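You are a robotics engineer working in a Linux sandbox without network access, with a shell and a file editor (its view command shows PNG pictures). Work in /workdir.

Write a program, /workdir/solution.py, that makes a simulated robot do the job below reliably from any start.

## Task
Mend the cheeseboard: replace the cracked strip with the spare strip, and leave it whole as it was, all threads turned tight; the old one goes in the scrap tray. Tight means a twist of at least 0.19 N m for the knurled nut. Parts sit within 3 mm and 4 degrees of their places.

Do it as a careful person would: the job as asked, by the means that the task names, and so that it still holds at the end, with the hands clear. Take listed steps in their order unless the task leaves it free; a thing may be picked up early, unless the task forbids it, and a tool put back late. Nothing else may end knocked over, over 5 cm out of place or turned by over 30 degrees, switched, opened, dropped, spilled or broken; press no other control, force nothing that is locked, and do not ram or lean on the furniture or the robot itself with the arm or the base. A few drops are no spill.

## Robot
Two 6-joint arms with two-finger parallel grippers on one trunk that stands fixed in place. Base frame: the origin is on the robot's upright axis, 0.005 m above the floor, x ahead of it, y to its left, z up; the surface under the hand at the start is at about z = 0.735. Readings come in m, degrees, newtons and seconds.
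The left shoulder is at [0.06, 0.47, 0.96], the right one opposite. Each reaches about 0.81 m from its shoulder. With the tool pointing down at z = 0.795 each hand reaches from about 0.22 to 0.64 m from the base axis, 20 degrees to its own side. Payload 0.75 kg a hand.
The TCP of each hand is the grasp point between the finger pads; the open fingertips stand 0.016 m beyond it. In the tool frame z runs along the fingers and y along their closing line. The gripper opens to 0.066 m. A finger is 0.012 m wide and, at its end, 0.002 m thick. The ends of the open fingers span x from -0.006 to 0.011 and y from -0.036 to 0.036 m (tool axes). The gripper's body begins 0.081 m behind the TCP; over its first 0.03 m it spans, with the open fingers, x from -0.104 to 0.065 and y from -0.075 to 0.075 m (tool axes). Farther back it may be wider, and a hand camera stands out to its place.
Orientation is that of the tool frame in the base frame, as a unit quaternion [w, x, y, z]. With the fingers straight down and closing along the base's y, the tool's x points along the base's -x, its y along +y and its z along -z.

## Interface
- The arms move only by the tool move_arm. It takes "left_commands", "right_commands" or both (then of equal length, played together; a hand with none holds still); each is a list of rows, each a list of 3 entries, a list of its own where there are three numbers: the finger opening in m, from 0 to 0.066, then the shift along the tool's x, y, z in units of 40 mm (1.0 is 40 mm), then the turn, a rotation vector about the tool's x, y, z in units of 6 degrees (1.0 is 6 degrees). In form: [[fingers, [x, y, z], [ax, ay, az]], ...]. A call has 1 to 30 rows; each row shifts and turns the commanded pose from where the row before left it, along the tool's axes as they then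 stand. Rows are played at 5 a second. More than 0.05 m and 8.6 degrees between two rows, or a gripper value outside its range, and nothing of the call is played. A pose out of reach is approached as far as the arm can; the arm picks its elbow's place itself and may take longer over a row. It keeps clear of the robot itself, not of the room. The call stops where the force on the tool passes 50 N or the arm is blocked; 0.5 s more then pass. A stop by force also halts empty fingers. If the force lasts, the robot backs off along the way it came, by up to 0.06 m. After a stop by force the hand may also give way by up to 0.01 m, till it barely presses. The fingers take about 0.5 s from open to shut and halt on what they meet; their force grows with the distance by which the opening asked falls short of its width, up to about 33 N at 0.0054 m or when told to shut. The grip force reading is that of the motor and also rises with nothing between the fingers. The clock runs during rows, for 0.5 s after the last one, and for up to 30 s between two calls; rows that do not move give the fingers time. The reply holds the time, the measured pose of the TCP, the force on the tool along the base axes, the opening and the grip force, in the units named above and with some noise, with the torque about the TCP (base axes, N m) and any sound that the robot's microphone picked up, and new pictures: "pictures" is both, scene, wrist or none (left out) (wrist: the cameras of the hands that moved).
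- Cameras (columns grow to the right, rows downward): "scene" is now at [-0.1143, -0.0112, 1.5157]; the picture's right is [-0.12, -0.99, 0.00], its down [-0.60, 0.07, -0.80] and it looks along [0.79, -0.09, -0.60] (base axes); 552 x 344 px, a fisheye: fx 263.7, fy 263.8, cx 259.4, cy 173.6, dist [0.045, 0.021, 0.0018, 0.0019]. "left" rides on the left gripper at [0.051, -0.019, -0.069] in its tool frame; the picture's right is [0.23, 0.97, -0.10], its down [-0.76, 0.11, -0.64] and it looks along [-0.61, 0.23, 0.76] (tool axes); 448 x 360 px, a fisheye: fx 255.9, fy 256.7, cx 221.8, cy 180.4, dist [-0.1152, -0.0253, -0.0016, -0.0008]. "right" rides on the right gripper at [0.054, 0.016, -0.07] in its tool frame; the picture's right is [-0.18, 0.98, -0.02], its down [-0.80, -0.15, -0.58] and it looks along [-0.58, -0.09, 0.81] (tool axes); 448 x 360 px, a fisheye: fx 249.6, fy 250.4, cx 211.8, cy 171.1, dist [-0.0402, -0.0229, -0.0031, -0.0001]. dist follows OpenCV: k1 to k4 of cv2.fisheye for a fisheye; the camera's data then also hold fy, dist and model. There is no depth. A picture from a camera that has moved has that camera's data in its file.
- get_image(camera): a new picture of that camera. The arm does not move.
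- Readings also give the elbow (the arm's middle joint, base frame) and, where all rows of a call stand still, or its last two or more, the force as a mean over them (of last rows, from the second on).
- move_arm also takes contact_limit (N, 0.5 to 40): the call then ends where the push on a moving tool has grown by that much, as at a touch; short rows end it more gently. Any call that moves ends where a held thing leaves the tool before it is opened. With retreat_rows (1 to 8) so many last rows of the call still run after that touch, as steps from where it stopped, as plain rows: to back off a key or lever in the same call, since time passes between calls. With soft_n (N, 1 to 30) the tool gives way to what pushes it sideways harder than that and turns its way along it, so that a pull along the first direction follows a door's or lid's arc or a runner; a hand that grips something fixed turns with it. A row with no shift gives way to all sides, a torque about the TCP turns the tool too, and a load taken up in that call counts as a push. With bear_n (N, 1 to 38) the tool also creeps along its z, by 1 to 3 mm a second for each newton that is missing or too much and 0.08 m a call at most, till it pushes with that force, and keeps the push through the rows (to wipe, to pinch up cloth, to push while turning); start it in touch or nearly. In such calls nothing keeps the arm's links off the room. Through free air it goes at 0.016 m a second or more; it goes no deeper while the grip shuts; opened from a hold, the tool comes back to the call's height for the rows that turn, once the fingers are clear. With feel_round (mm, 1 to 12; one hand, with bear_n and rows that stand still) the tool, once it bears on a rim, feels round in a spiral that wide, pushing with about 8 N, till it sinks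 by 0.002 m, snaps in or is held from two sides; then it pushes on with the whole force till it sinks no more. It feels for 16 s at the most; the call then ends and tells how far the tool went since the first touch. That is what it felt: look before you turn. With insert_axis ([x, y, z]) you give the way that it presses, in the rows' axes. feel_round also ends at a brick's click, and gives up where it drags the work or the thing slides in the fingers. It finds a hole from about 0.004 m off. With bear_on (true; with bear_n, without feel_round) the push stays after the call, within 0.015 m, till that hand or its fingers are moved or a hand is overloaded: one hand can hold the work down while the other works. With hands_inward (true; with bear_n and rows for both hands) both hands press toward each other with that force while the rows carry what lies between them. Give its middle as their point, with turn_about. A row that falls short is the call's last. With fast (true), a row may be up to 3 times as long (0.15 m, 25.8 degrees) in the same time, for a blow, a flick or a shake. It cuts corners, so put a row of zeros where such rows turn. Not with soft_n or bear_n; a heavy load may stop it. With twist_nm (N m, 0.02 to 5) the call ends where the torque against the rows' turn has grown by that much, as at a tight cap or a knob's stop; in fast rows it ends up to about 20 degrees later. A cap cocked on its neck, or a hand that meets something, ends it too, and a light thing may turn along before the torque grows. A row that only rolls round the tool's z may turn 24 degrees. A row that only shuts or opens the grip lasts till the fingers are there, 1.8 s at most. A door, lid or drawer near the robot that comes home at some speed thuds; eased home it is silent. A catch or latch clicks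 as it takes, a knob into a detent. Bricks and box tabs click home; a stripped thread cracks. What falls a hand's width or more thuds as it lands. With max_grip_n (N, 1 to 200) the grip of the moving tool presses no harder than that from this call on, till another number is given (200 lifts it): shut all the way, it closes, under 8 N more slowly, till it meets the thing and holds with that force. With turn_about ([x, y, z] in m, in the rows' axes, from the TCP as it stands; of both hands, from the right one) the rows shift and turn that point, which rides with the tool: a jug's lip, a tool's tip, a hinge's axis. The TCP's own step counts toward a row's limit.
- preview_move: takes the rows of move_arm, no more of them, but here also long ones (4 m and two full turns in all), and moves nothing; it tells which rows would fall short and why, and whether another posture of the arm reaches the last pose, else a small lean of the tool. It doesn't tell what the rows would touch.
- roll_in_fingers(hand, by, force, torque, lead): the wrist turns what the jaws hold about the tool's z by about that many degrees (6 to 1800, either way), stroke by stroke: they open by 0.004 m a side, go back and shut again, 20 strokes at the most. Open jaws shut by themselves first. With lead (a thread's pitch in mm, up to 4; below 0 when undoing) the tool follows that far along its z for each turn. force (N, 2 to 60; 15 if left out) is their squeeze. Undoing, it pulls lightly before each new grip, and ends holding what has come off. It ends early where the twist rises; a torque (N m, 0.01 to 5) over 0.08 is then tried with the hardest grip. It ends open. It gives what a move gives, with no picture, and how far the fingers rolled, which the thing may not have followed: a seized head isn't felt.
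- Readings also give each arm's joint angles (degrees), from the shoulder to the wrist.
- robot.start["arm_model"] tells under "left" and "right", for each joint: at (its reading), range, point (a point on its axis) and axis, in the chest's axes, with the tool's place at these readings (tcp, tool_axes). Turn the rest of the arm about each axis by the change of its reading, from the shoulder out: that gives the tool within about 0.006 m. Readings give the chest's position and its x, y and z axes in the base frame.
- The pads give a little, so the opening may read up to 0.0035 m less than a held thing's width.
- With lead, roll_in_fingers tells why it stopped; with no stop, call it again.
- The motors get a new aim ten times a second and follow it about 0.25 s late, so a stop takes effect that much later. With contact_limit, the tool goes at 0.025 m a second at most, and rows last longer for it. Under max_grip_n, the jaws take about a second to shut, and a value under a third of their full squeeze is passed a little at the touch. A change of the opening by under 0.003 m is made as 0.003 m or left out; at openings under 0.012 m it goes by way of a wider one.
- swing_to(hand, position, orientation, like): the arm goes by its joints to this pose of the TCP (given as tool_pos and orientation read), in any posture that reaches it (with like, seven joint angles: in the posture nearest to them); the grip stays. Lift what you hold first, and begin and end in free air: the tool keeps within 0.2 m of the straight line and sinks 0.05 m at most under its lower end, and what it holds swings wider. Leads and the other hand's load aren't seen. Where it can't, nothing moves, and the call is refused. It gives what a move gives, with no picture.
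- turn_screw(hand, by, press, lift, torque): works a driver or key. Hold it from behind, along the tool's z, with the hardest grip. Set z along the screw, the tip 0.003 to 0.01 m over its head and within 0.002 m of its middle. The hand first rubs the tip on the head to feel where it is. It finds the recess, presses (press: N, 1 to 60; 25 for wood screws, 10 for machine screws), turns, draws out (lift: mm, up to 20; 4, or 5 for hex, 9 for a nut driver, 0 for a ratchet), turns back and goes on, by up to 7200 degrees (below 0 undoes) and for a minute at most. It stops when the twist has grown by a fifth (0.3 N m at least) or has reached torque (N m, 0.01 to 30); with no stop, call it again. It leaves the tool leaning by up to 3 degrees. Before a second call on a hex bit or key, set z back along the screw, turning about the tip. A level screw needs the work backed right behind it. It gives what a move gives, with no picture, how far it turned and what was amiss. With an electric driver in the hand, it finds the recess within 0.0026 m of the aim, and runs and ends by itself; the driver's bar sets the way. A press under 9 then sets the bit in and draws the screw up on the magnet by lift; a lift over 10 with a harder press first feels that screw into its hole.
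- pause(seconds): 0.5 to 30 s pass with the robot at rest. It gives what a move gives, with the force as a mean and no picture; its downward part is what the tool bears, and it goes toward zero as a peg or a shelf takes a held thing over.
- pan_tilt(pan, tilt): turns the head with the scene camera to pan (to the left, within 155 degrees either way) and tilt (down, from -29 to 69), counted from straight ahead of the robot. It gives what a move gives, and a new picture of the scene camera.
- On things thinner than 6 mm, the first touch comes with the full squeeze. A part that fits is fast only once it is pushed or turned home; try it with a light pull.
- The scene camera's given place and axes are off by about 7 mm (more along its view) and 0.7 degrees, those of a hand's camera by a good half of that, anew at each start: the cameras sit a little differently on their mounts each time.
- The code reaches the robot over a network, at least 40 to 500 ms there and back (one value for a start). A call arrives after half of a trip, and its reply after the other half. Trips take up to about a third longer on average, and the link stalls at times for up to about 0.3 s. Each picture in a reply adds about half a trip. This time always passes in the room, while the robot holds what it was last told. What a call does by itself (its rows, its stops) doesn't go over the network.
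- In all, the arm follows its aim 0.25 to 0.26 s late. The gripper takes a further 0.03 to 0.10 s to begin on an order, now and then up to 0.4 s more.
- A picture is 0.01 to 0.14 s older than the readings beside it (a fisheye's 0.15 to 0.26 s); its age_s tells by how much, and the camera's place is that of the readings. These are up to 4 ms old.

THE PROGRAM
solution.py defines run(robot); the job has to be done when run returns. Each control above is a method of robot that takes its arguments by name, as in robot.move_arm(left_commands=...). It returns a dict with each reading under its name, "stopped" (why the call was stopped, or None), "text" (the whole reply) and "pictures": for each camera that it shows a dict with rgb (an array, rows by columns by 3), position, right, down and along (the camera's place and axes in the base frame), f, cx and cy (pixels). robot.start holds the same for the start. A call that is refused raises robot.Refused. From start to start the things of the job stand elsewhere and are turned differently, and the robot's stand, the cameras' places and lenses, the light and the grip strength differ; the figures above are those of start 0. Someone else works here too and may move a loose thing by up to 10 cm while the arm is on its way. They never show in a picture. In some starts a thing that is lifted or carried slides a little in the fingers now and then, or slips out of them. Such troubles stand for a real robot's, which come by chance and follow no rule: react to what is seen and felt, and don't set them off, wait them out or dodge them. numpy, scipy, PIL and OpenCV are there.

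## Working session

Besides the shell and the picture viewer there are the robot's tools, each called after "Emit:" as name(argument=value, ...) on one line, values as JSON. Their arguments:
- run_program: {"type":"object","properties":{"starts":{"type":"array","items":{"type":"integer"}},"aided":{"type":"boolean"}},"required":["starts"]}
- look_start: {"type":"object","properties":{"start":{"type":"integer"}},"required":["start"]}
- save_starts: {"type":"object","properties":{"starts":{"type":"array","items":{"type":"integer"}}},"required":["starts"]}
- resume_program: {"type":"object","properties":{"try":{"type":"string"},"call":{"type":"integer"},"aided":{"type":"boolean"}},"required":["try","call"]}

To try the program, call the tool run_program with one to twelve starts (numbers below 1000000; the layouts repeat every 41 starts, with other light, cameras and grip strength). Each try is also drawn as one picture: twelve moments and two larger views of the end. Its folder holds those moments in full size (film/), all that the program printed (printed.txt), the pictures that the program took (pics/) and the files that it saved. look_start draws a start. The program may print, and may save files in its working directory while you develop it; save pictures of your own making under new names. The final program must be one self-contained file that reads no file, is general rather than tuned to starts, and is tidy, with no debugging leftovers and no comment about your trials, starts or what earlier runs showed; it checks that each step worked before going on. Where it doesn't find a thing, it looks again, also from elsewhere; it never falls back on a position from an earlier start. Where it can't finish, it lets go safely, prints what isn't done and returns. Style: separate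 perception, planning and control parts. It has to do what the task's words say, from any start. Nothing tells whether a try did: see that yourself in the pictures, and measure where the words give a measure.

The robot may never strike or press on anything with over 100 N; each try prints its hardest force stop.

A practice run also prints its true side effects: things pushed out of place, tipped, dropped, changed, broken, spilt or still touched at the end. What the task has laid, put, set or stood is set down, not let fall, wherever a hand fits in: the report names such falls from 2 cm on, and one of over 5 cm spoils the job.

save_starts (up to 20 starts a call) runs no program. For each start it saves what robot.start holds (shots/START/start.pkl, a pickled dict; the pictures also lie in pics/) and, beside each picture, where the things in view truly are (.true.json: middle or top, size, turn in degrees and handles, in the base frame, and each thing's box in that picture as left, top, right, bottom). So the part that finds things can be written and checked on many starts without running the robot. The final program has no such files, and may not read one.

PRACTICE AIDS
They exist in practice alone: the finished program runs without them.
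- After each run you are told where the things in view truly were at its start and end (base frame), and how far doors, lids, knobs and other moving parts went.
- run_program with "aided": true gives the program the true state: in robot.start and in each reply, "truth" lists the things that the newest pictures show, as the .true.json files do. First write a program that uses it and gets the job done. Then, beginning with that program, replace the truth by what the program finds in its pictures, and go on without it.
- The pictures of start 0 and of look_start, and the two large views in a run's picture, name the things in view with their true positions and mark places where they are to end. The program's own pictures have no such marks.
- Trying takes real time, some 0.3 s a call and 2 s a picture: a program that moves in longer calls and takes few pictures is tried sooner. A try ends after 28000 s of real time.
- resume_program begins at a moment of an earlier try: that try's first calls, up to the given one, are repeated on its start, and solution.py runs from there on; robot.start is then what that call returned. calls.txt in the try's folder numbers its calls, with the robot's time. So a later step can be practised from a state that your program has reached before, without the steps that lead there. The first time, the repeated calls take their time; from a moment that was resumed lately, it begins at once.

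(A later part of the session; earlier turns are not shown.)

```bash
cd /workdir; cat src/e_job.py | head -520
```

```text
from d_ctl import *


class Hand(Arm):
    """An arm that looks, picks parts up and sets them down."""

    held, face, calibrated = None, 0, False

    @property
    def hold(self):
        """The tool's pose in the frame of the held part."""
        return inverse(self.world.pose(self.held)) @ self.pose

    def picture(self):
        self.play([self.command], pictures="wrist")
        self.check_grip()
        picture = Picture(self.side, self.reply["pictures"][self.side])
        if not self.calibrated:
            self.world.fit_fingers(picture)
            self.calibrated = True
        return picture

    def look(self, targets=None, jogged=True):
        if jogged:
            self.world.jog_board()
        self.world.take_in(self.picture(), self.held, targets)

    def check_grip(self):
        if self.held and self.opening < 14 * MM:
            name, self.held = self.held, None
            self.world.drop(name)
            raise Trouble(f"the {name} slipped out")

    def expect(self, fine, what):
        self.check_grip()
        if not fine:
            raise Trouble(f"the {self.side} hand was stopped in its {what}")

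    def travel(self, goal):
        self.anchor()
        self.expect(self.move(*plan_way(self.world, self.side, goal, self.held)), "travel")

    def rest(self):
        if apart(self.pose, rest_pose(self.side))[0] > 0.04:
            self.travel(rest_pose(self.side))

    def lift(self, height):
        self.expect(self.move(raised(self.world, self.side, self.pose, height), step=0.008, learn=0), "lift")

    def approach(self, goal, *targets):
        """Go to a pose, and see from there that things are still in their places."""
        self.travel(goal)
        self.look(targets)

    def settle(self, goal, within):
        """Come down onto a pose, again and again until the hand is true enough."""
        for _ in range(4):
            miss = (self.pose - goal)[:3, 3]
            if np.linalg.norm(miss[:2]) < within and abs(miss[2]) < 1.5 * MM:
                return
            self.hop(goal, 0.7)

    def shut_on(self, name):
        opening, width = self.fingers, width_in(name, inverse(self.world.pose(name)) @ self.pose) * self.world.scale
        self.grip(0.0)
        if not width - 4.5 * MM < self.opening < width + 2 * MM:
            self.grip(opening)
            raise Trouble(f"the fingers did not shut on the {name}")

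    def take_over(self, name):
        """Note that a part now rides between the fingers, which have centred and straightened it."""
        self.held, self.face = name, self.world.face(name)
        middle = shift(z=-HEIGHT[name] * self.world.scale / 2)
        local = inverse(self.pose) @ self.world.pose(name) @ middle
        local[1, 3] = 0
        if not name.endswith("nut"):
            local[:3, :3] = rot(np.cross(local[:3, 0], unit(local[:3, 0] * (1, 0, 1)))) @ local[:3, :3]
        elif not self.face:
            local = local @ turn(z=heading(inverse(local)))
        self.world.put(name, self.side, local @ inverse(middle), spread(0.3, 0.3, 0.7, 0.5))

    def pick_up(self, name, grips, face):
        """Take a part that stands free by one of these grips, with which it can be set down on that face."""
        world = self.world
        grip = plan_grip(world, self.side, name, grips)
        self.fingers = opening_for(name, grip)
        for height in (75 * MM, 35 * MM):
            self.approach(shift(z=height) @ world.pose(name) @ grip, name)
        goal = world.pose(name) @ grip
        self.expect(self.move(shift(z=25 * MM) @ goal, goal, step=0.008), "way down")
        self.settle(goal, 1.5 * MM)
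        self.look([])
        self.shut_on(name)
        self.take_over(name)
        self.face = face
        self.lift(15 * MM)
        self.look()

    def lower(self, gap):
        """Let the held part down until it bears on something about that far below."""
        start = self.pose[2, 3]
        self.expect(self.move(shift(z=-gap) @ self.pose, step=0.004, learn=0), "way down")
        for extra in np.arange(1, 7) * 2.5 * MM:
            before = self.pose[2, 3]
            self.expect(self.slide((0, 0, -2.5 * MM)), "way down")
            if before - self.pose[2, 3] < 1 * MM and self.pose[2, 3] - (start - gap - extra) > 2.5 * MM:
                break
        self.slide((0, 0, 2.5 * MM))

    def release(self):
        self.grip(opening_for(self.held, self.hold))
        name, self.held = self.held, None
        return name

    def set_down(self, rest, *targets):
        """Set the held part down in a resting pose."""
        world = self.world
        self.approach(shift(z=60 * MM) @ rest @ self.hold, *targets)
        self.expect(self.move(*(shift(z=z * MM) @ rest @ self.hold for z in (50, 10)), step=0.008), "way down")
        self.lower(world.pose(self.held)[2, 3] - rest[2, 3])
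        name = self.release()
        world.lay(name, *world.place(name), spread(1, 0.7, 0.3, 0.7))
        self.lift((140 if self.face == ON_END else 55) * MM)
        self.look()


class Fitter(Hand):
    """The hand that takes the board apart and puts it together."""

    def outward(self, distance):
        """A level shift away from the shoulder.

        Friction on the rods bends the soft arm outward in a push and inward in a pull,
        so a strip that is led on the other side of its bores cannot wedge itself.
        """
        return shift(*unit((self.pose[:3, 3] - self.links.shoulder)[:2]) * distance)

    def pull_off(self, name):
        """Take the top strip and draw it off the rods."""
        world, free = self.world, self.world.overlap(name) + 15 * MM
        self.fingers = OPEN
        [grip] = fitting_grips(world, name)
        self.approach(shift(z=free) @ world.pose(name) @ grip, "cradle")
        self.expect(self.move(*(shift(z=z) @ world.pose(name) @ grip for z in (free - 10 * MM, 0)), step=0.01), "way down")
        self.look()
        goal = world.pose(name) @ grip
        self.settle(goal, 1 * MM)
        self.shut_on(name)
        self.take_over(name)
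        self.expect(self.move(shift(z=free) @ self.outward(0.5 * MM) @ goal, step=0.005, learn=0), "lift")
        self.look()

    def aim(self, goal_of, within):
        """Bring the held part over a pose, looking at both before each correction."""
        bores = [(x, 0, -HEIGHT[self.held]) for x in ((0,) if self.held.endswith("nut") else (-ROD_X, ROD_X))]
        for k in range(6):
            self.hop(goal_of() @ self.hold, 0.7 if k < 2 else 0.4)
            self.look(jogged=False)
            miss = apply(self.world.pose(self.held), bores) - apply(goal_of(), bores)
            self.note("aim", miss.ravel() / MM)
            if np.linalg.norm(miss[:, :2], axis=1).max() < within * (1 + 0.15 * k) and miss[:, 2].min() > -2 * MM:
                return

    def enter_rods(self):
        """Get both bores of the held strip over the rods, after a look from aside, where it doesn't hide them."""
        world, name = self.world, self.held
        free = world.overlap(name)
        for x, y in np.array([(0, 0), (0, 0), (-1.7, 0), (1.7, 0), (0, 1.7), (0, -1.7)]) * MM:
            self.approach(world.seat(name) @ shift(30 * MM, -40 * MM, free + 18 * MM) @ self.hold, "cradle")
            self.expect(self.move(world.seat(name) @ shift(z=free + 15 * MM) @ self.hold), "approach")
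            self.aim(lambda: world.seat(name) @ shift(x, y, free + 3 * MM), 0.6 * MM)
            gap = world.off_seat(name)[2] - free
            self.slide(*[(0, 0, -z) for z in np.linspace(0, gap + 6 * MM, 6)[1:]])
            self.look()
            tops = apply(inverse(world.seat(name)) @ world.pose(name), [(-ROD_X, 0, 0), (ROD_X, 0, 0)])
            self.note("depths", (free - tops[:, 2]) / MM)
            if tops[:, 2].max() < free - 3 * MM:
                return
        raise Trouble(f"the {name} does not go onto the rods")

    def slide_home(self):
        """Lead the held strip down the rods and leave it in its seat."""
        world, name = self.world, self.held
        inward = [0.6, 1.5, 0, 2.5, -1, 3.5]
        while (rise := self.rise_of(name)) > 11 * MM:
            if not inward:
                raise Trouble(f"the {name} jams on the rods")
            goal = shift(z=rise - 10 * MM) @ self.outward(-inward[0] * MM) @ world.seat(name) @ self.hold
            self.expect(self.move(goal, step=0.004, learn=0), "way down")
            self.note("down", world.off_seat(name) / MM)
            if self.rise_of(name) > rise - 3 * MM:
                del inward[0]
                self.lift(4 * MM)
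                self.anchor()
                self.look()
            elif self.rise_of(name) <= 11 * MM:
                self.look()
        self.lower(rise)
        world.put_on_rods(self.release())
        self.lift(world.overlap(name))
        self.look()

    def rise_of(self, name):
        return self.world.off_seat(name)[2]

    def sweep(self, strokes, azimuth, above=0.0, **options):
        """Swing the hand round a nut to an azimuth, following the thread if the fingers are shut."""
        world, start, rise = self.world, strokes.azimuth_of(self.pose), self.rise_of(strokes.name) + above
        lead = 0 if self.fingers else PITCH * world.scale / (2 * np.pi)
        fast = strokes.tilt > -10 * DEG and not options and abs(azimuth - start) > 60 * DEG
        azimuths = np.linspace(start, azimuth, 2 + int(abs(azimuth - start) / ((15 if fast else 7.5) * DEG)))
        azimuths = np.r_[azimuths[1:-1], azimuth + np.array([0.5, 0.15, 0]) * (azimuths[-2] - azimuth)]
        path = [world.joints_for(self.side, strokes.tool(a, rise + lead * (a - start))) for a in azimuths]
        done = self.track(path, 0 if lead else 0.7, **({"fast": True} if fast else options))
        if lead:
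            world.put_on_rods(strokes.name, rise + lead * (strokes.azimuth_of(self.pose) - start))
        return done

    def come_to_nut(self, strokes, azimuth):
        self.fingers = OPEN
        self.approach(strokes.tool(azimuth, 28 * MM), "cradle")
        goal = strokes.tool(azimuth, self.rise_of(strokes.name))
        self.expect(self.move(shift(z=18 * MM) @ goal, goal, step=0.008), "way down")

    def grip_nut(self, strokes, azimuth):
        """Take a new grip on a nut that is between the fingers."""
        self.grip(OPEN)
        self.anchor()
        self.expect(self.sweep(strokes, azimuth, 5 * MM), "swing")
        self.look()
        self.settle(strokes.tool(azimuth, self.rise_of(strokes.name)), 1.5 * MM)
        self.shut_on(strokes.name)

    def comes_off(self, name):
        """Pull lightly on a held nut, and see whether it leaves the rod or the board comes along."""
        start, rise = self.pose, self.rise_of(name)
        self.move(raised(self.world, self.side, start, 8 * MM), step=0.003, learn=0)
        for _ in range(10):
            lifted = self.pose[2, 3] - start[2, 3]
            if lifted > 3 * MM:
                seen = self.world.rise_under_pull(self.picture(), name)
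                self.note("pull", _, "rise", rise / MM, "seen", seen / MM, "hand", lifted / MM)
                if seen > max(self.world.overlap(name) + 1.5 * MM, rise + 4 * MM):
                    return True
                if seen - rise < min(3 * MM, lifted - 2.5 * MM) or lifted > 12 * MM:
                    break
            self.expect(self.slide((0, 0, 3 * MM)), "pull")
        self.move(start, step=0.003, learn=0)
        return False

    def unscrew(self, strokes):
        """Turn a nut off its rod, and end holding it."""
        world, name = self.world, strokes.name
        self.come_to_nut(strokes, strokes.first)
        turns = (THREAD - self.rise_of(name) / world.scale) / PITCH
        for _ in range(int(11 * 2 * np.pi / strokes.span)):
            self.grip_nut(strokes, strokes.first)
            self.expect(self.sweep(strokes, strokes.last), "turn")
            turns -= strokes.span / (2 * np.pi)
            if turns < 0:
                self.take_over(name)
                if self.comes_off(name):
                    self.lift(8 * MM)
                    return
                turns = 0.7
                self.leave_on_rod()
        raise Trouble(f"the {name} does not come off")

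    def leave_on_rod(self):
        self.world.put_on_rods(self.held, self.rise_of(self.held))
        self.held = None

    def start_thread(self, strokes):
        """Set the held nut on its rod and turn it until the thread has caught."""
        world, name = self.world, self.held
        free, pressed = world.overlap(name), 3.5 * MM

        def over(azimuth, rise):
            return world.seat(name) @ shift(z=rise) @ turn(z=azimuth - heading(self.hold))

        def swing(azimuths, rise, learn):
            self.expect(self.move(*(over(azimuth, rise) @ self.hold for azimuth in azimuths), learn=learn), "turn")

        azimuths = np.linspace(strokes.first, strokes.last, 2 + int(strokes.span / (23 * DEG)))
        self.approach(over(strokes.last, free + 15 * MM) @ self.hold, "cradle")
        for _ in range(4):
            self.aim(lambda: over(strokes.last, free + 2.5 * MM), 0.5 * MM)
            self.slide(*[(0, 0, -z) for z in np.linspace(0, self.rise_of(name) - pressed, 6)[1:]])
            swing(azimuths[-2::-1], pressed, 0)
            self.look()
            self.note("turned", self.rise_of(name) / MM)
            if not self.comes_off(name):
                self.leave_on_rod()
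                return
            swing(azimuths, free + 12 * MM, 0.7)
        raise Trouble(f"the {name} does not catch the thread")

    def twist(self, name):
        """The torque against tightening, about the axis of a nut."""
        lever = self.pose[:3, 3] - self.world.pose(name)[:3, 3]
        return self.reply[self.side + "_ft_torque"][2] + np.cross(lever, self.reply[self.side + "_wrist_force"])[2]

    def draw_tight(self, strokes):
        """Turn a seated nut on in small steps; give the highest twist beyond the arm's own friction."""
        start = strokes.middle + 20 * DEG
        self.grip_nut(strokes, start)
        self.grip(OPEN)
        for azimuth in (start + 12 * DEG, start):
            self.sweep(strokes, azimuth)
        idle, highest = self.twist(strokes.name), 0.0
        self.shut_on(strokes.name)
        for count in range(1, 9):
            if not self.sweep(strokes, start - 6 * DEG * count):
                break
            highest = max(highest, self.twist(strokes.name) - idle)
            self.note("tight", idle, self.twist(strokes.name) - idle)
            if count >= 3 and highest > 1.7 * TIGHT:
                break
        return highest

    def screw_down(self, strokes):
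        """Run a nut that is between the fingers down its rod and tighten it."""
        name, tries = strokes.name, 0
        for _ in range(int(10 * 2 * np.pi / strokes.span)):
            self.grip_nut(strokes, strokes.last)
            if self.sweep(strokes, strokes.first, twist_nm=0.14):
                continue
            twist, tries = self.draw_tight(strokes), tries + 1
            self.grip(OPEN)
            self.look()
            self.note("seated", self.rise_of(name) / MM)
            if twist > TIGHT * (1.3 if tries < 4 else 1) and self.rise_of(name) < 2.5 * MM:
                self.lift(25 * MM)
                return twist
            if tries == 5:
                break
        raise Trouble(f"the {name} does not get tight")

    def back_off(self):
        """After trouble, leave a nut on its rod and rise clear of the work."""
        name = self.held
        if name and name.endswith("nut") and self.world.is_on_rods(name, -2 * MM):
            self.leave_on_rod()
        if not self.held:
            self.grip(max(self.fingers, OPEN))
        near = np.linalg.norm((self.pose - self.world.pose("board"))[:2, 3]) < 0.15
        clear = self.world["bench"][0] + (ROD_TOP * self.world.scale + HEIGHT.get(self.held, 0) + 0.02 if near else 0.1)
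        if self.pose[2, 3] < clear:
            self.lift(clear - self.pose[2, 3])


# ======================================================================================
# The job
# ======================================================================================

class Job:
    """The steps of the repair. Each one goes on from whatever state it finds, so it can be repeated."""

    # The rounds of a search: where the head looks, if at all, and how well a picture has to bear a thing out.
    ROUNDS = (None, 0.48), ((10, 50), 0.43), ((28, 58), 0.39), ((-12, 44), 0.35)

    def __init__(self, robot):
        self.robot, self.world = robot, World(robot.start)
        self.left, self.right = (Fitter(robot, self.world, side) for side in ("left", "right"))
        self.unplaced = set(self.world.lost)

    def use(self, hand):
        """Get the other hand out of the way."""
        (self.right if hand is self.left else self.left).rest()
        return hand

    def seek(self, hand, name, needed=World.SURE):
        """Look at a thing from well above; if it is lost, from several sides of where it should be."""
        if not self.use(hand).held:
            hand.fingers = WIDE_OPEN
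        for view in plan_views(self.world, hand.side, self.world.middle(name)):
            if name not in self.world.lost:
                return hand.approach(view, name)
            hand.travel(view)
            if self.world.search(hand.picture(), name, needed):
                return

    def examine(self, name):
        """Look closely at a nut that may have toppled; tell whether it is there."""
        world, left, sights = self.world, self.use(self.left), []
        left.fingers = WIDE_OPEN
        for view in plan_slant_views(world, world.middle(name)):
            if possible(plan_way, world, "left", view, None):
                left.travel(view)
                picture = left.picture()
                sights.append((left.reply, picture))
        return not sights or world.tell_face(name, sights)

    def find_lost(self):
        world = self.world
        for view, needed in self.ROUNDS:
            if view and world.lost:
                self.use(self.left).rest()
                reply = self.robot.pan_tilt(pan=view[0], tilt=view[1])
                self.unplaced -= world.spot(Picture("scene", reply["pictures"]["scene"]), needed)
            for name in list(world.things):
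                if name in world.lost and not self.unplaced & {name, "cradle"}:
                    self.seek(self.right if world.middle(name)[1] < -0.08 else self.left, name, needed)
        if world.lost:
            raise Trouble("cannot find the " + ", ".join(sorted(world.lost)))

    def survey(self, name):
        """See the board from several sides, which also shows how the arms and their cameras truly sit."""
        self.seek(self.right, name)
        for aside in (0, 30):
            self.use(self.left).approach(plan_close_view(self.world, aside), name)

    def park(self):
        world, left = self.world, self.left
        left.set_down(plan_parking(world, left.held, left.hold, left.face))

    def take_off(self, name):
        left = self.use(self.left)
        if self.world.is_fitted(name) and name.endswith("nut"):
            left.unscrew(Strokes(self.world, name))
        elif self.world.is_fitted(name):
            left.pull_off(name)
        for _ in range(4):
            if left.held == name:
                return
            if left.held:
                self.park()
            self.make_room(name)
        raise Trouble(f"the {name} cannot be taken")

    def set_aside(self, name):
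        self.take_off(name)
        self.park()

    def in_tray(self, name):
        world = self.world
        corners = apply(inverse(world.pose("tray")) @ world.pose(name), part_points(world, name))
        return world.things[name].parent == "bench" and np.all(np.abs(corners[:, :2]) < np.array(TRAY_HALF) * world.scale)

    def into_tray(self, hand):
        return plan_scrap(self.world, hand.side, hand.held, hand.hold, hand.face)

    def scrap(self, name):
        """Bring a strip to the tray; where the left hand cannot reach that, by way of the bench and the right hand."""
        world, left, right = self.world, self.left, self.right

        def right_grip():
            return plan_grip(world, "right", name, free_grips(world, "right", name, world.face(name)))

        if world.is_fitted(name) or not (right.held or self.in_tray(name) or possible(right_grip)):
            self.take_off(name)
        if left.held and possible(self.into_tray, left):
            left.set_down(self.into_tray(left), "tray")
        elif left.held:
            left.set_down(plan_relay(world, name, left.hold, left.face))
        if not right.held and not self.in_tray(name):
            self.use(right).pick_up(name, free_grips(world, "right", name, world.face(name)), world.face(name))
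        if right.held:
            right.set_down(self.into_tray(right), "tray")
        if not self.in_tray(name):
            raise Trouble(f"the {name} is not in the tray")

    def fetch(self, name):
        """Take a part with the grip that fitting it needs, if need be after making room or righting it."""
        world, left = self.world, self.left
        for _ in range(12):
            if left.held:
                self.park()
            face = world.face(name)
            grips = [righting_grip(name, face, world.scale)] if face else fitting_grips(world, name)
            if not possible(plan_grip, world, "left", name, grips):
                self.make_room(name)
                continue
            left.pick_up(name, grips, face and righted(name, face))
            if not face:
                return
        raise Trouble(f"the {name} cannot be taken")

    def make_room(self, name):
        """Take up a part that lies badly or, if it is hemmed in, the nearest of its neighbours."""
        world, points = self.world, apply(self.world.pose(name), part_points(self.world, name))
        gaps = {other: clearance(points, [box_of(world, other)]) for other in world.loose_parts()}
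        for other in sorted(gaps, key=lambda other: (other != name, gaps[other])):
            grips = free_grips(world, "left", other, world.face(other))
            if gaps[other] < 40 * MM and possible(plan_grip, world, "left", other, grips):
                return self.use(self.left).pick_up(other, grips, world.face(other))
        raise Trouble(f"the {name} is hemmed in or out of reach")

    def fit_strip(self, name):
        left = self.use(self.left)
        if not self.world.is_fitted(name):
            self.fetch(name)
            left.enter_rods()
            left.slide_home()

    def fit_nut(self, name):
        left, strokes = self.use(self.left), Strokes(self.world, name)
        if self.world.is_fitted(name):
            left.come_to_nut(strokes, strokes.last)
        else:
            self.fetch(name)
            left.start_thread(strokes)
        print(f"The {name} is tight, at {left.screw_down(strokes):.2f} N m.")

    def inspect(self, name):
        """See that the scrapped strip lies in the tray and every other part sits in its place."""
        world, left = self.world, self.left
        self.seek(self.right, "tray")
        if not self.in_tray(name):
            self.scrap(name)
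        self.use(left).approach(plan_close_view(world, 0), "cradle")
        for part in SEAT.keys() - {name}:
            if not world.is_fitted(part) or np.linalg.norm(world.off_seat(part)) > 3 * MM:
                raise Trouble(f"the {part} is not in its place")

    def steps(self):
        nuts = "near nut", "far nut"
        return ([(self.survey, "cradle")]
                + [(self.set_aside, name) for name in (*nuts, "handle", "maple")]
                + [(self.scrap, "cracked")]
```

```bash
cd /workdir; sed -n 520,600p src/e_job.py; cat src/c_plan.py
```

```text
                + [(self.scrap, "cracked")]
                + [(self.fit_strip, name) for name in ("spare", "maple", "handle")]
                + [(self.fit_nut, name) for name in nuts]
                + [(self.inspect, "cracked")])

    def attempt(self, step, name):
        self.world.trusted.clear()
        for tries_left in range(7, -1, -1):
            try:
                if tries_left < 7:
                    self.left.back_off()
                    self.right.back_off()
                self.find_lost()
                return step(name)
            except (Trouble, self.robot.Refused) as trouble:
                if not tries_left:
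                    raise Trouble(trouble) from trouble
                print(f"Trying again, as {trouble}.")

    def withdraw(self):
        """Set down whatever the hands still hold, and take them clear of the work."""
        for hand in sorted((self.left, self.right), key=lambda hand: hand.pose[2, 3]):
            try:
                hand.back_off()
                if hand.held:
                    self.park() if hand is self.left else hand.set_down(self.into_tray(hand), "tray")
                hand.rest()
            except (Trouble, self.robot.Refused) as trouble:
                print(f"The {hand.side} hand could not withdraw, as {trouble}.")


def possible(plan, *arguments):
    try:
        plan(*arguments)
    except Trouble:
        return False
    return True


def run(robot):
    job = Job(robot)
    steps = job.steps()
    try:
        while steps:
            job.attempt(*steps[0])
            del steps[0]
        print("The board is mended and the cracked strip is in the tray.")
    except Trouble as trouble:
        undone = ", ".join(f"{step.__name__.replace('_', ' ')} ({name})" for step, name in steps)
        print(f"Stopped, as {trouble}. Not done: {undone}.")
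    job.withdraw()
from b_see import *


# ======================================================================================
# Planning
# ======================================================================================

PINCH = np.array([5.5, 0, 15]) * MM
DEPTH = {"cracked": 13 * MM, "spare": 13 * MM, "maple": 13 * MM, "handle": 10 * MM,
         "near nut": 7.5 * MM, "far nut": 7.5 * MM}
OPEN, WIDE_OPEN = 40 * MM, 64 * MM
DETOURS = np.array([0, 8, 20, 45, 90, 150]) * MM
PEDESTAL = np.array([(-0.1, -0.08, -0.2), (0.12, 0.08, 0.04)])
SIGN = {"left": 1, "right": -1}


def grip_pose(azimuth, tilt, depth):
    """The tool's pose in the frame of a part. A positive tilt has the camera on top."""
    return shift(z=-depth) @ turn(z=azimuth) @ turn(y=-tilt) @ turn(x=np.pi) @ shift(*-PINCH)


def width_in(name, grip):
    """A part's size along the closing line of a grip."""
    return size_of(name)[np.abs(grip[:3, 1]).argmax()]


def opening_for(name, grip):
    return max(OPEN, width_in(name, grip) + 15 * MM)


def rest_pose(side):
    """Where a hand waits, out of the other one's way and of the head's view."""
    return shift(0.28, 0.3 * SIGN[side], 1.1) @ grip_pose(-135 * DEG * SIGN[side], 0, 0)


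def reaches(world, side, tool, rise):
    """Whether the arm has this pose, and the one above it, well within its range."""
    links = world.links[side]
    return all(np.all(links.leeway(world.joints_for(side, shift(z=z) @ tool)) > links.EASE) for z in (0, rise))


def raised(world, side, tool, height):
    """A pose that much higher, drawn in toward the shoulder as far as the arm's length demands."""
    inward = unit((world.links[side].shoulder - tool[:3, 3])[:2])
    for distance in np.linspace(0, height, 20):
        goal = shift(*inward * distance, height) @ tool
        if world.joints_for(side, goal)[2] > 10 * DEG:
            break
    return goal


def fitting_grips(world, name):
    """The most upright grips with which the left hand can take a part along the rods."""
    if name.endswith("nut"):
        tilt = Strokes(world, name).tilt
        return [grip_pose(azimuth * DEG, tilt, DEPTH[name]) for azimuth in range(0, 360, 15)]
    for lean in range(0, 30, 2):
        grip = shift(x=min(4 + 1.25 * lean, 19) * MM) @ grip_pose(0, (12 + lean) * DEG, DEPTH[name])
        if reaches(world, "left", world.seat(name) @ grip, world.overlap(name) + 20 * MM):
            return [grip]
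    raise Trouble(f"the seat of the {name} is out of reach")


class Strokes:
    """How the left hand turns a nut: its tilt, and the azimuths between which it can sweep."""

    def __init__(self, world, name):
        self.world, self.name, plans = world, name, []
        for tilt in np.arange(0, -49, -8) * DEG:
            first, before = None, None
            for azimuth in np.arange(-360, 361, 6) * DEG:
                tool = world.seat(name) @ grip_pose(azimuth, tilt, DEPTH[name])
                q = world.joints_for("left", tool)
                if not reaches(world, "left", tool, 25 * MM):
                    first = None
                elif first is None or np.abs(q - before).max() > 30 * DEG:
                    first = azimuth
                elif azimuth - first > 50 * DEG:
                    plans.append((min(azimuth - first, 240 * DEG) * (1 + 0.6 * tilt), azimuth - first, tilt, first))
                before = q
        if not plans:
            raise Trouble(f"the {name} is out of reach")
        _, self.span, self.tilt, self.first = max(plans)
        self.middle, self.last = self.first + self.span / 2, self.first + self.span

    def tool(self, azimuth, rise):
        return self.world.seat(self.name) @ shift(z=rise) @ grip_pose(azimuth, self.tilt, DEPTH[self.name])

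    def azimuth_of(self, tool):
        return self.middle + wrap(heading(inverse(self.world.seat(self.name)) @ tool) - self.middle)


@functools.cache
def hand_points(opening):
    """Points on the open fingers, the camera and the gripper's body."""
    share = np.linspace(0, 1, 7)[:, None, None]
    fingers = [(c[2] * share + c[3:6] * (1 - share)).reshape(-1, 3) for c in finger_corners(opening)]
    boxes = (((-45, -75, -111), (65, 75, -81)), ((35, -32, -81), (67, 32, -55)), ((-104, -25, -135), (-60, 25, -92)))
    return np.vstack(fingers + [Block(np.array(a) * MM, np.array(b) * MM, 15 * MM).lines[:, :3] for a, b in boxes])


def part_points(world, name):
    return Block(*bounds_of(name), 10 * MM).lines[:, :3] * world.scale


def box_of(world, name):
    """A box round a thing, as the way into its frame and two corners."""
    return (inverse(world.pose(name)), *bounds_of(name) * world.scale)


def obstacles(world, but):
    """Boxes round the things, the bench and the robot's own body."""
    boxes = [box_of(world, name) for name in world.things if name not in but]
    pedestals = [(shift(*-links.shoulder), *PEDESTAL) for links in world.links.values()]
    bench = [] if "bench" in but else [(inverse(world.pose("bench")), (-2, -2, -1), (2, 2, 0))]
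    return boxes + pedestals + bench + [(np.eye(4), OWN_BASE.low, OWN_BASE.high + 12 * MM)]


def clearance(points, boxes):
    gaps = []
    for back, low, high in boxes:
        local = apply(back, points)
        gaps.append(np.linalg.norm(local - np.clip(local, low, high), axis=1).min())
    return min(gaps)


def plan_line(world, side, start, goals, step=0.025):
    """Joint readings along straight lines through the goals, easing in at the end."""
    links, path = world.links[side], [world.joints_for(side, start)]
    for goal in goals:
        first, last = path[-1], world.joints_for(side, goal)
        distance, angle = apart(start, goal)[0], np.abs(last - first).max()
        count = int(max(distance / step, angle / (8 * DEG))) + 1
        shares = list(np.arange(1, count + 1) / count)
        if goal is goals[-1] and (distance / count > 5 * MM or angle / count > 3 * DEG):
            shares[-1:] = [1 - 0.45 / count, 1 - 0.15 / count, 1]
        for share in shares:
            T = world.tool_at(side, first + share * (last - first))
            T[:3, 3] = start[:3, 3] + share * (goal[:3, 3] - start[:3, 3])
            path.append(world.joints_for(side, T))
        start = goal
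    leeway = links.leeway(np.array(path))
    if np.any(leeway < np.minimum(0, leeway[0] - DEG)) or np.abs(np.diff(path, axis=0)).max() > 45 * DEG:
        raise Trouble(f"the {side} arm cannot follow a path")
    return path[1:]


def plan_way(world, side, goal, held):
    """The lowest way up, across and down that keeps the hand and its load clear of everything."""
    start, points, boxes = world.pose(side), hand_points(OPEN), obstacles(world, (held,))
    if held:
        points = np.vstack([points, apply(inverse(start) @ world.pose(held), part_points(world, held))])
    level = max(start[2, 3], goal[2, 3])
    ups, overs = ([raised(world, side, T, z - T[2, 3]) for z in np.unique([T[2, 3], *(level + DETOURS)])]
                  for T in (start, goal))
    routes = [route for up, over in sorted(itertools.product(ups, overs), key=lambda e: e[0][2, 3] + e[1][2, 3])
              for route in ([up, over], [up, pose(up, (up[0, 3], *over[1:3, 3])), over])]
    best, way = 0.5, None
    for route in routes:
        try:
            tools = [world.tool_at(side, q) for q in plan_line(world, side, route[0], route[1:])]
        except Trouble:
            continue
        ease = min(clearance(apply(T, points), boxes)
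                   / min(20 * MM, *(10 * MM + 0.1 * np.linalg.norm((T - end)[:3, 3]) for end in (start, goal)))
                   for T in tools)
        if ease > best:
            best, way = ease, route
        if best >= 1:
            break
    if way is None:
        raise Trouble(f"the {side} hand has no clear way")
    return [T for T in way if min(apart(T, start)[0], apart(T, goal)[0]) > MM] + [goal]


def roomiest(world, name, options, ground, enough):
    """Of some resting poses, each with the arms and grips that it has to suit, the first that has the most room."""
    boxes = obstacles(world, (name, ground, "bench"))
    load = [] if world.things[name].parent == "bench" else [part_points(world, name)]

    def room(option):
        rest, grips = option
        points = np.vstack(load + [apply(grip, hand_points(opening_for(name, grip))) for _, grip in grips])
        return min(clearance(apply(rest, points), boxes), enough)

    def feasible(side, tool):
        elbow, wrist, _ = world.links[side].frames(world.joints_for(side, tool))
        forearm = np.linspace(elbow[:3, 3], wrist[:3, 3], 20)
        return reaches(world, side, tool, 75 * MM) and clearance(forearm, boxes) > 45 * MM

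    for rest, grips in sorted(options, key=room, reverse=True):
        if room((rest, grips)) < 4 * MM:
            break
        if all(feasible(side, rest @ grip) for side, grip in grips):
            return rest, grips
    raise Trouble(f"there is no room for the {name}")


def bench_rests(world, name, face):
    """Resting poses on the bench in front of the cradle."""
    return [world.pose("cradle") @ shift(x * MM, y * MM) @ turn(z=yaw * DEG) @ lying(name, face, world.scale)
            for yaw in (0, -10, 10) for x in range(-50, 300, 20) for y in range(-90, -156 + 2 * abs(yaw), -5)]


def plan_parking(world, name, grip, face):
    """Where a held part can wait: on the mat or, failing that, on the bench."""
    mat, scale, grips = world.pose("mat"), world.scale, [("left", grip)]
    if face:
        grips.append(("left", righting_grip(name, face, scale)))
    if face and size_of(name, face)[0] < LENGTH / 2:
        places = itertools.product((0, -50, 50, -100, 100), range(100, -101, -25), range(0, 360, 30))
    elif name.endswith("nut"):
        places = [(x, y, yaw) for x in (-115, 115, -80, 80) for y in range(25, -116, -14) for yaw in range(0, 360, 30)]
    else:
        places = [(x, y, 0) for y in (*range(40, -121, -5), 45, 50, 55) for x in (0, 25, -25, 45, -45)]
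    rests = [mat @ shift(x * MM * scale, y * MM * scale, MAT_TOP * scale) @ turn(z=yaw * DEG) @ lying(name, face, scale)
             for x, y, yaw in places]
    try:
        return roomiest(world, name, [(rest, grips) for rest in rests], "mat", (16 if name.endswith("nut") else 28) * MM)[0]
    except Trouble:
        return roomiest(world, name, [(rest, grips) for rest in bench_rests(world, name, face)], None, 16 * MM)[0]


def plan_relay(world, name, grip, face):
    """Where on the bench the left hand can leave a strip for the right hand."""
    grips = [("left", grip), ("right", free_grips(world, "right", name, face)[0])]
    rests = [rest for rest in bench_rests(world, name, face) if abs(rest[1, 3]) < 0.15]
    rests.sort(key=lambda rest: abs(rest[1, 3]) // 0.04)
    return roomiest(world, name, [(rest, grips) for rest in rests], None, 20 * MM)[0]


def plan_scrap(world, side, name, grip, face):
    """How a held strip goes into the tray."""
    floor = world.pose("tray") @ shift(z=LEVEL["tray"] * world.scale)
    rests = [floor @ shift(x * MM, y * MM) @ turn(z=yaw) @ lying(name, face, world.scale)
             for y in (0, 12, -12) for x in (0, 8, -8) for yaw in (0, np.pi)]
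    rests.sort(key=lambda rest: apart(rest, world.pose(name))[1].round(2))
    return roomiest(world, name, [(rest, [(side, grip)]) for rest in rests], "tray", 10 * MM)[0]


def free_grips(world, side, name, face):
    """Grips from above on a part that rests on some face, the best first."""
    top = inverse(lying(name, face, world.scale)) @ shift(z=size_of(name, face)[2] * world.scale)
    if name.endswith("nut"):
        return [top @ grip_pose(azimuth * DEG, tilt * DEG, NUT_RADIUS if face % 2 else DEPTH[name])
                for tilt in (0, 20, -20, 40) for azimuth in range(0, 360, 180 if face % 2 else 15)]
    azimuths = (0, np.pi)[::SIGN[side]]
    return [top @ turn(z=azimuth) @ shift(x=along * MM) @ grip_pose(0, tilt * DEG, DEPTH[name])
            for along in (-12, 20, -45, 45) for azimuth in azimuths for tilt in (25, 10, 40, -10, -30)]


def righted(name, face):
    """The face on which a toppled part has to rest next. A strip is righted by way of its end."""
    if name.endswith("nut"):
        return int(face == 2)
    return 0 if face == ON_END else ON_END


def righting_grip(name, face, scale):
    """A slanting grip that suits a toppled part both as it rests now and as it has to rest next."""
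    up, back = (FACES[k][2, :3] for k in sorted((face, righted(name, face))))
    if name.endswith("nut"):
        point = np.array([0, 0, -5 * MM])
    else:
        point = bounds_of(name).mean(0) + up * (size_of(name) / 2 - 9 * MM)
    return pose(np.c_[-back, np.cross(back, up), up], point * scale) @ grip_pose(0, 42 * DEG, 0) @ shift(z=3 * MM)


def plan_grip(world, side, name, grips):
    """Of some grips on a part that stands free, the first that has room."""
    rest = world.pose(name)
    if name.endswith("nut"):
        grips = sorted(grips, key=lambda grip: np.abs(world.joints_for(side, rest @ grip)[[3, 5]]).sum())
    ground = world.ground(world.middle(name))
    _, [(_, grip)] = roomiest(world, name, [(rest, [(side, grip)]) for grip in grips], ground, 16 * MM)
    return grip


def plan_views(world, side, point):
    """Poses from which a hand's camera looks down on a point, each from another side."""
    boxes, hand, home = obstacles(world, world.group(side)), hand_points(WIDE_OPEN), rest_pose(side)[:2, 3]
    for azimuth, tilt, height in ((-95, 22, 0.29), (-170, 0, 0.2), (-130, 15, 0.29), (-225, -10, 0.29)):
        aslant = turn(z=SIGN[side] * azimuth * DEG) @ shift(x=height * np.tan((22 - tilt) * DEG), z=height)
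        view = shift(*point[:2]) @ world.pose("bench") @ aslant @ grip_pose(0, tilt * DEG, 0)
        for share in np.arange(0, 1, 0.1):
            tool = shift(*share * (home - view[:2, 3])) @ view
            if reaches(world, side, tool, 0) and clearance(apply(tool, hand), boxes) > 40 * MM:
                yield tool
                break


def plan_slant_views(world, point):
    """Poses from which the left hand's camera sees a point aslant and from near by, each from another side."""
    boxes, hand = obstacles(world, ()), hand_points(WIDE_OPEN)
    for quarter in range(0, 360, 90):
        for back, tilt, azimuth in itertools.product((50, 80, 120), (-28, -15), range(quarter, quarter + 90, 30)):
            tool = shift(*point) @ grip_pose(azimuth * DEG, tilt * DEG, 0) @ shift(z=-back * MM)
            if reaches(world, "left", tool, 0) and clearance(apply(tool, hand), boxes) > 18 * MM:
                yield tool
                break


def plan_close_view(world, aside):
    """A pose from which the left hand's camera sees the whole board from near by, up to so many degrees aside."""
    for tilt, azimuth in itertools.product((25, 35, 45), range(aside, -1, -5)):
        view = world.seat("handle") @ shift(0, -aside * MM, (70 - 0.8 * aside) * MM) @ grip_pose(azimuth * DEG, tilt * DEG, 0)
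        if reaches(world, "left", view, 0):
            return view
    raise Trouble("the board is out of reach")
```

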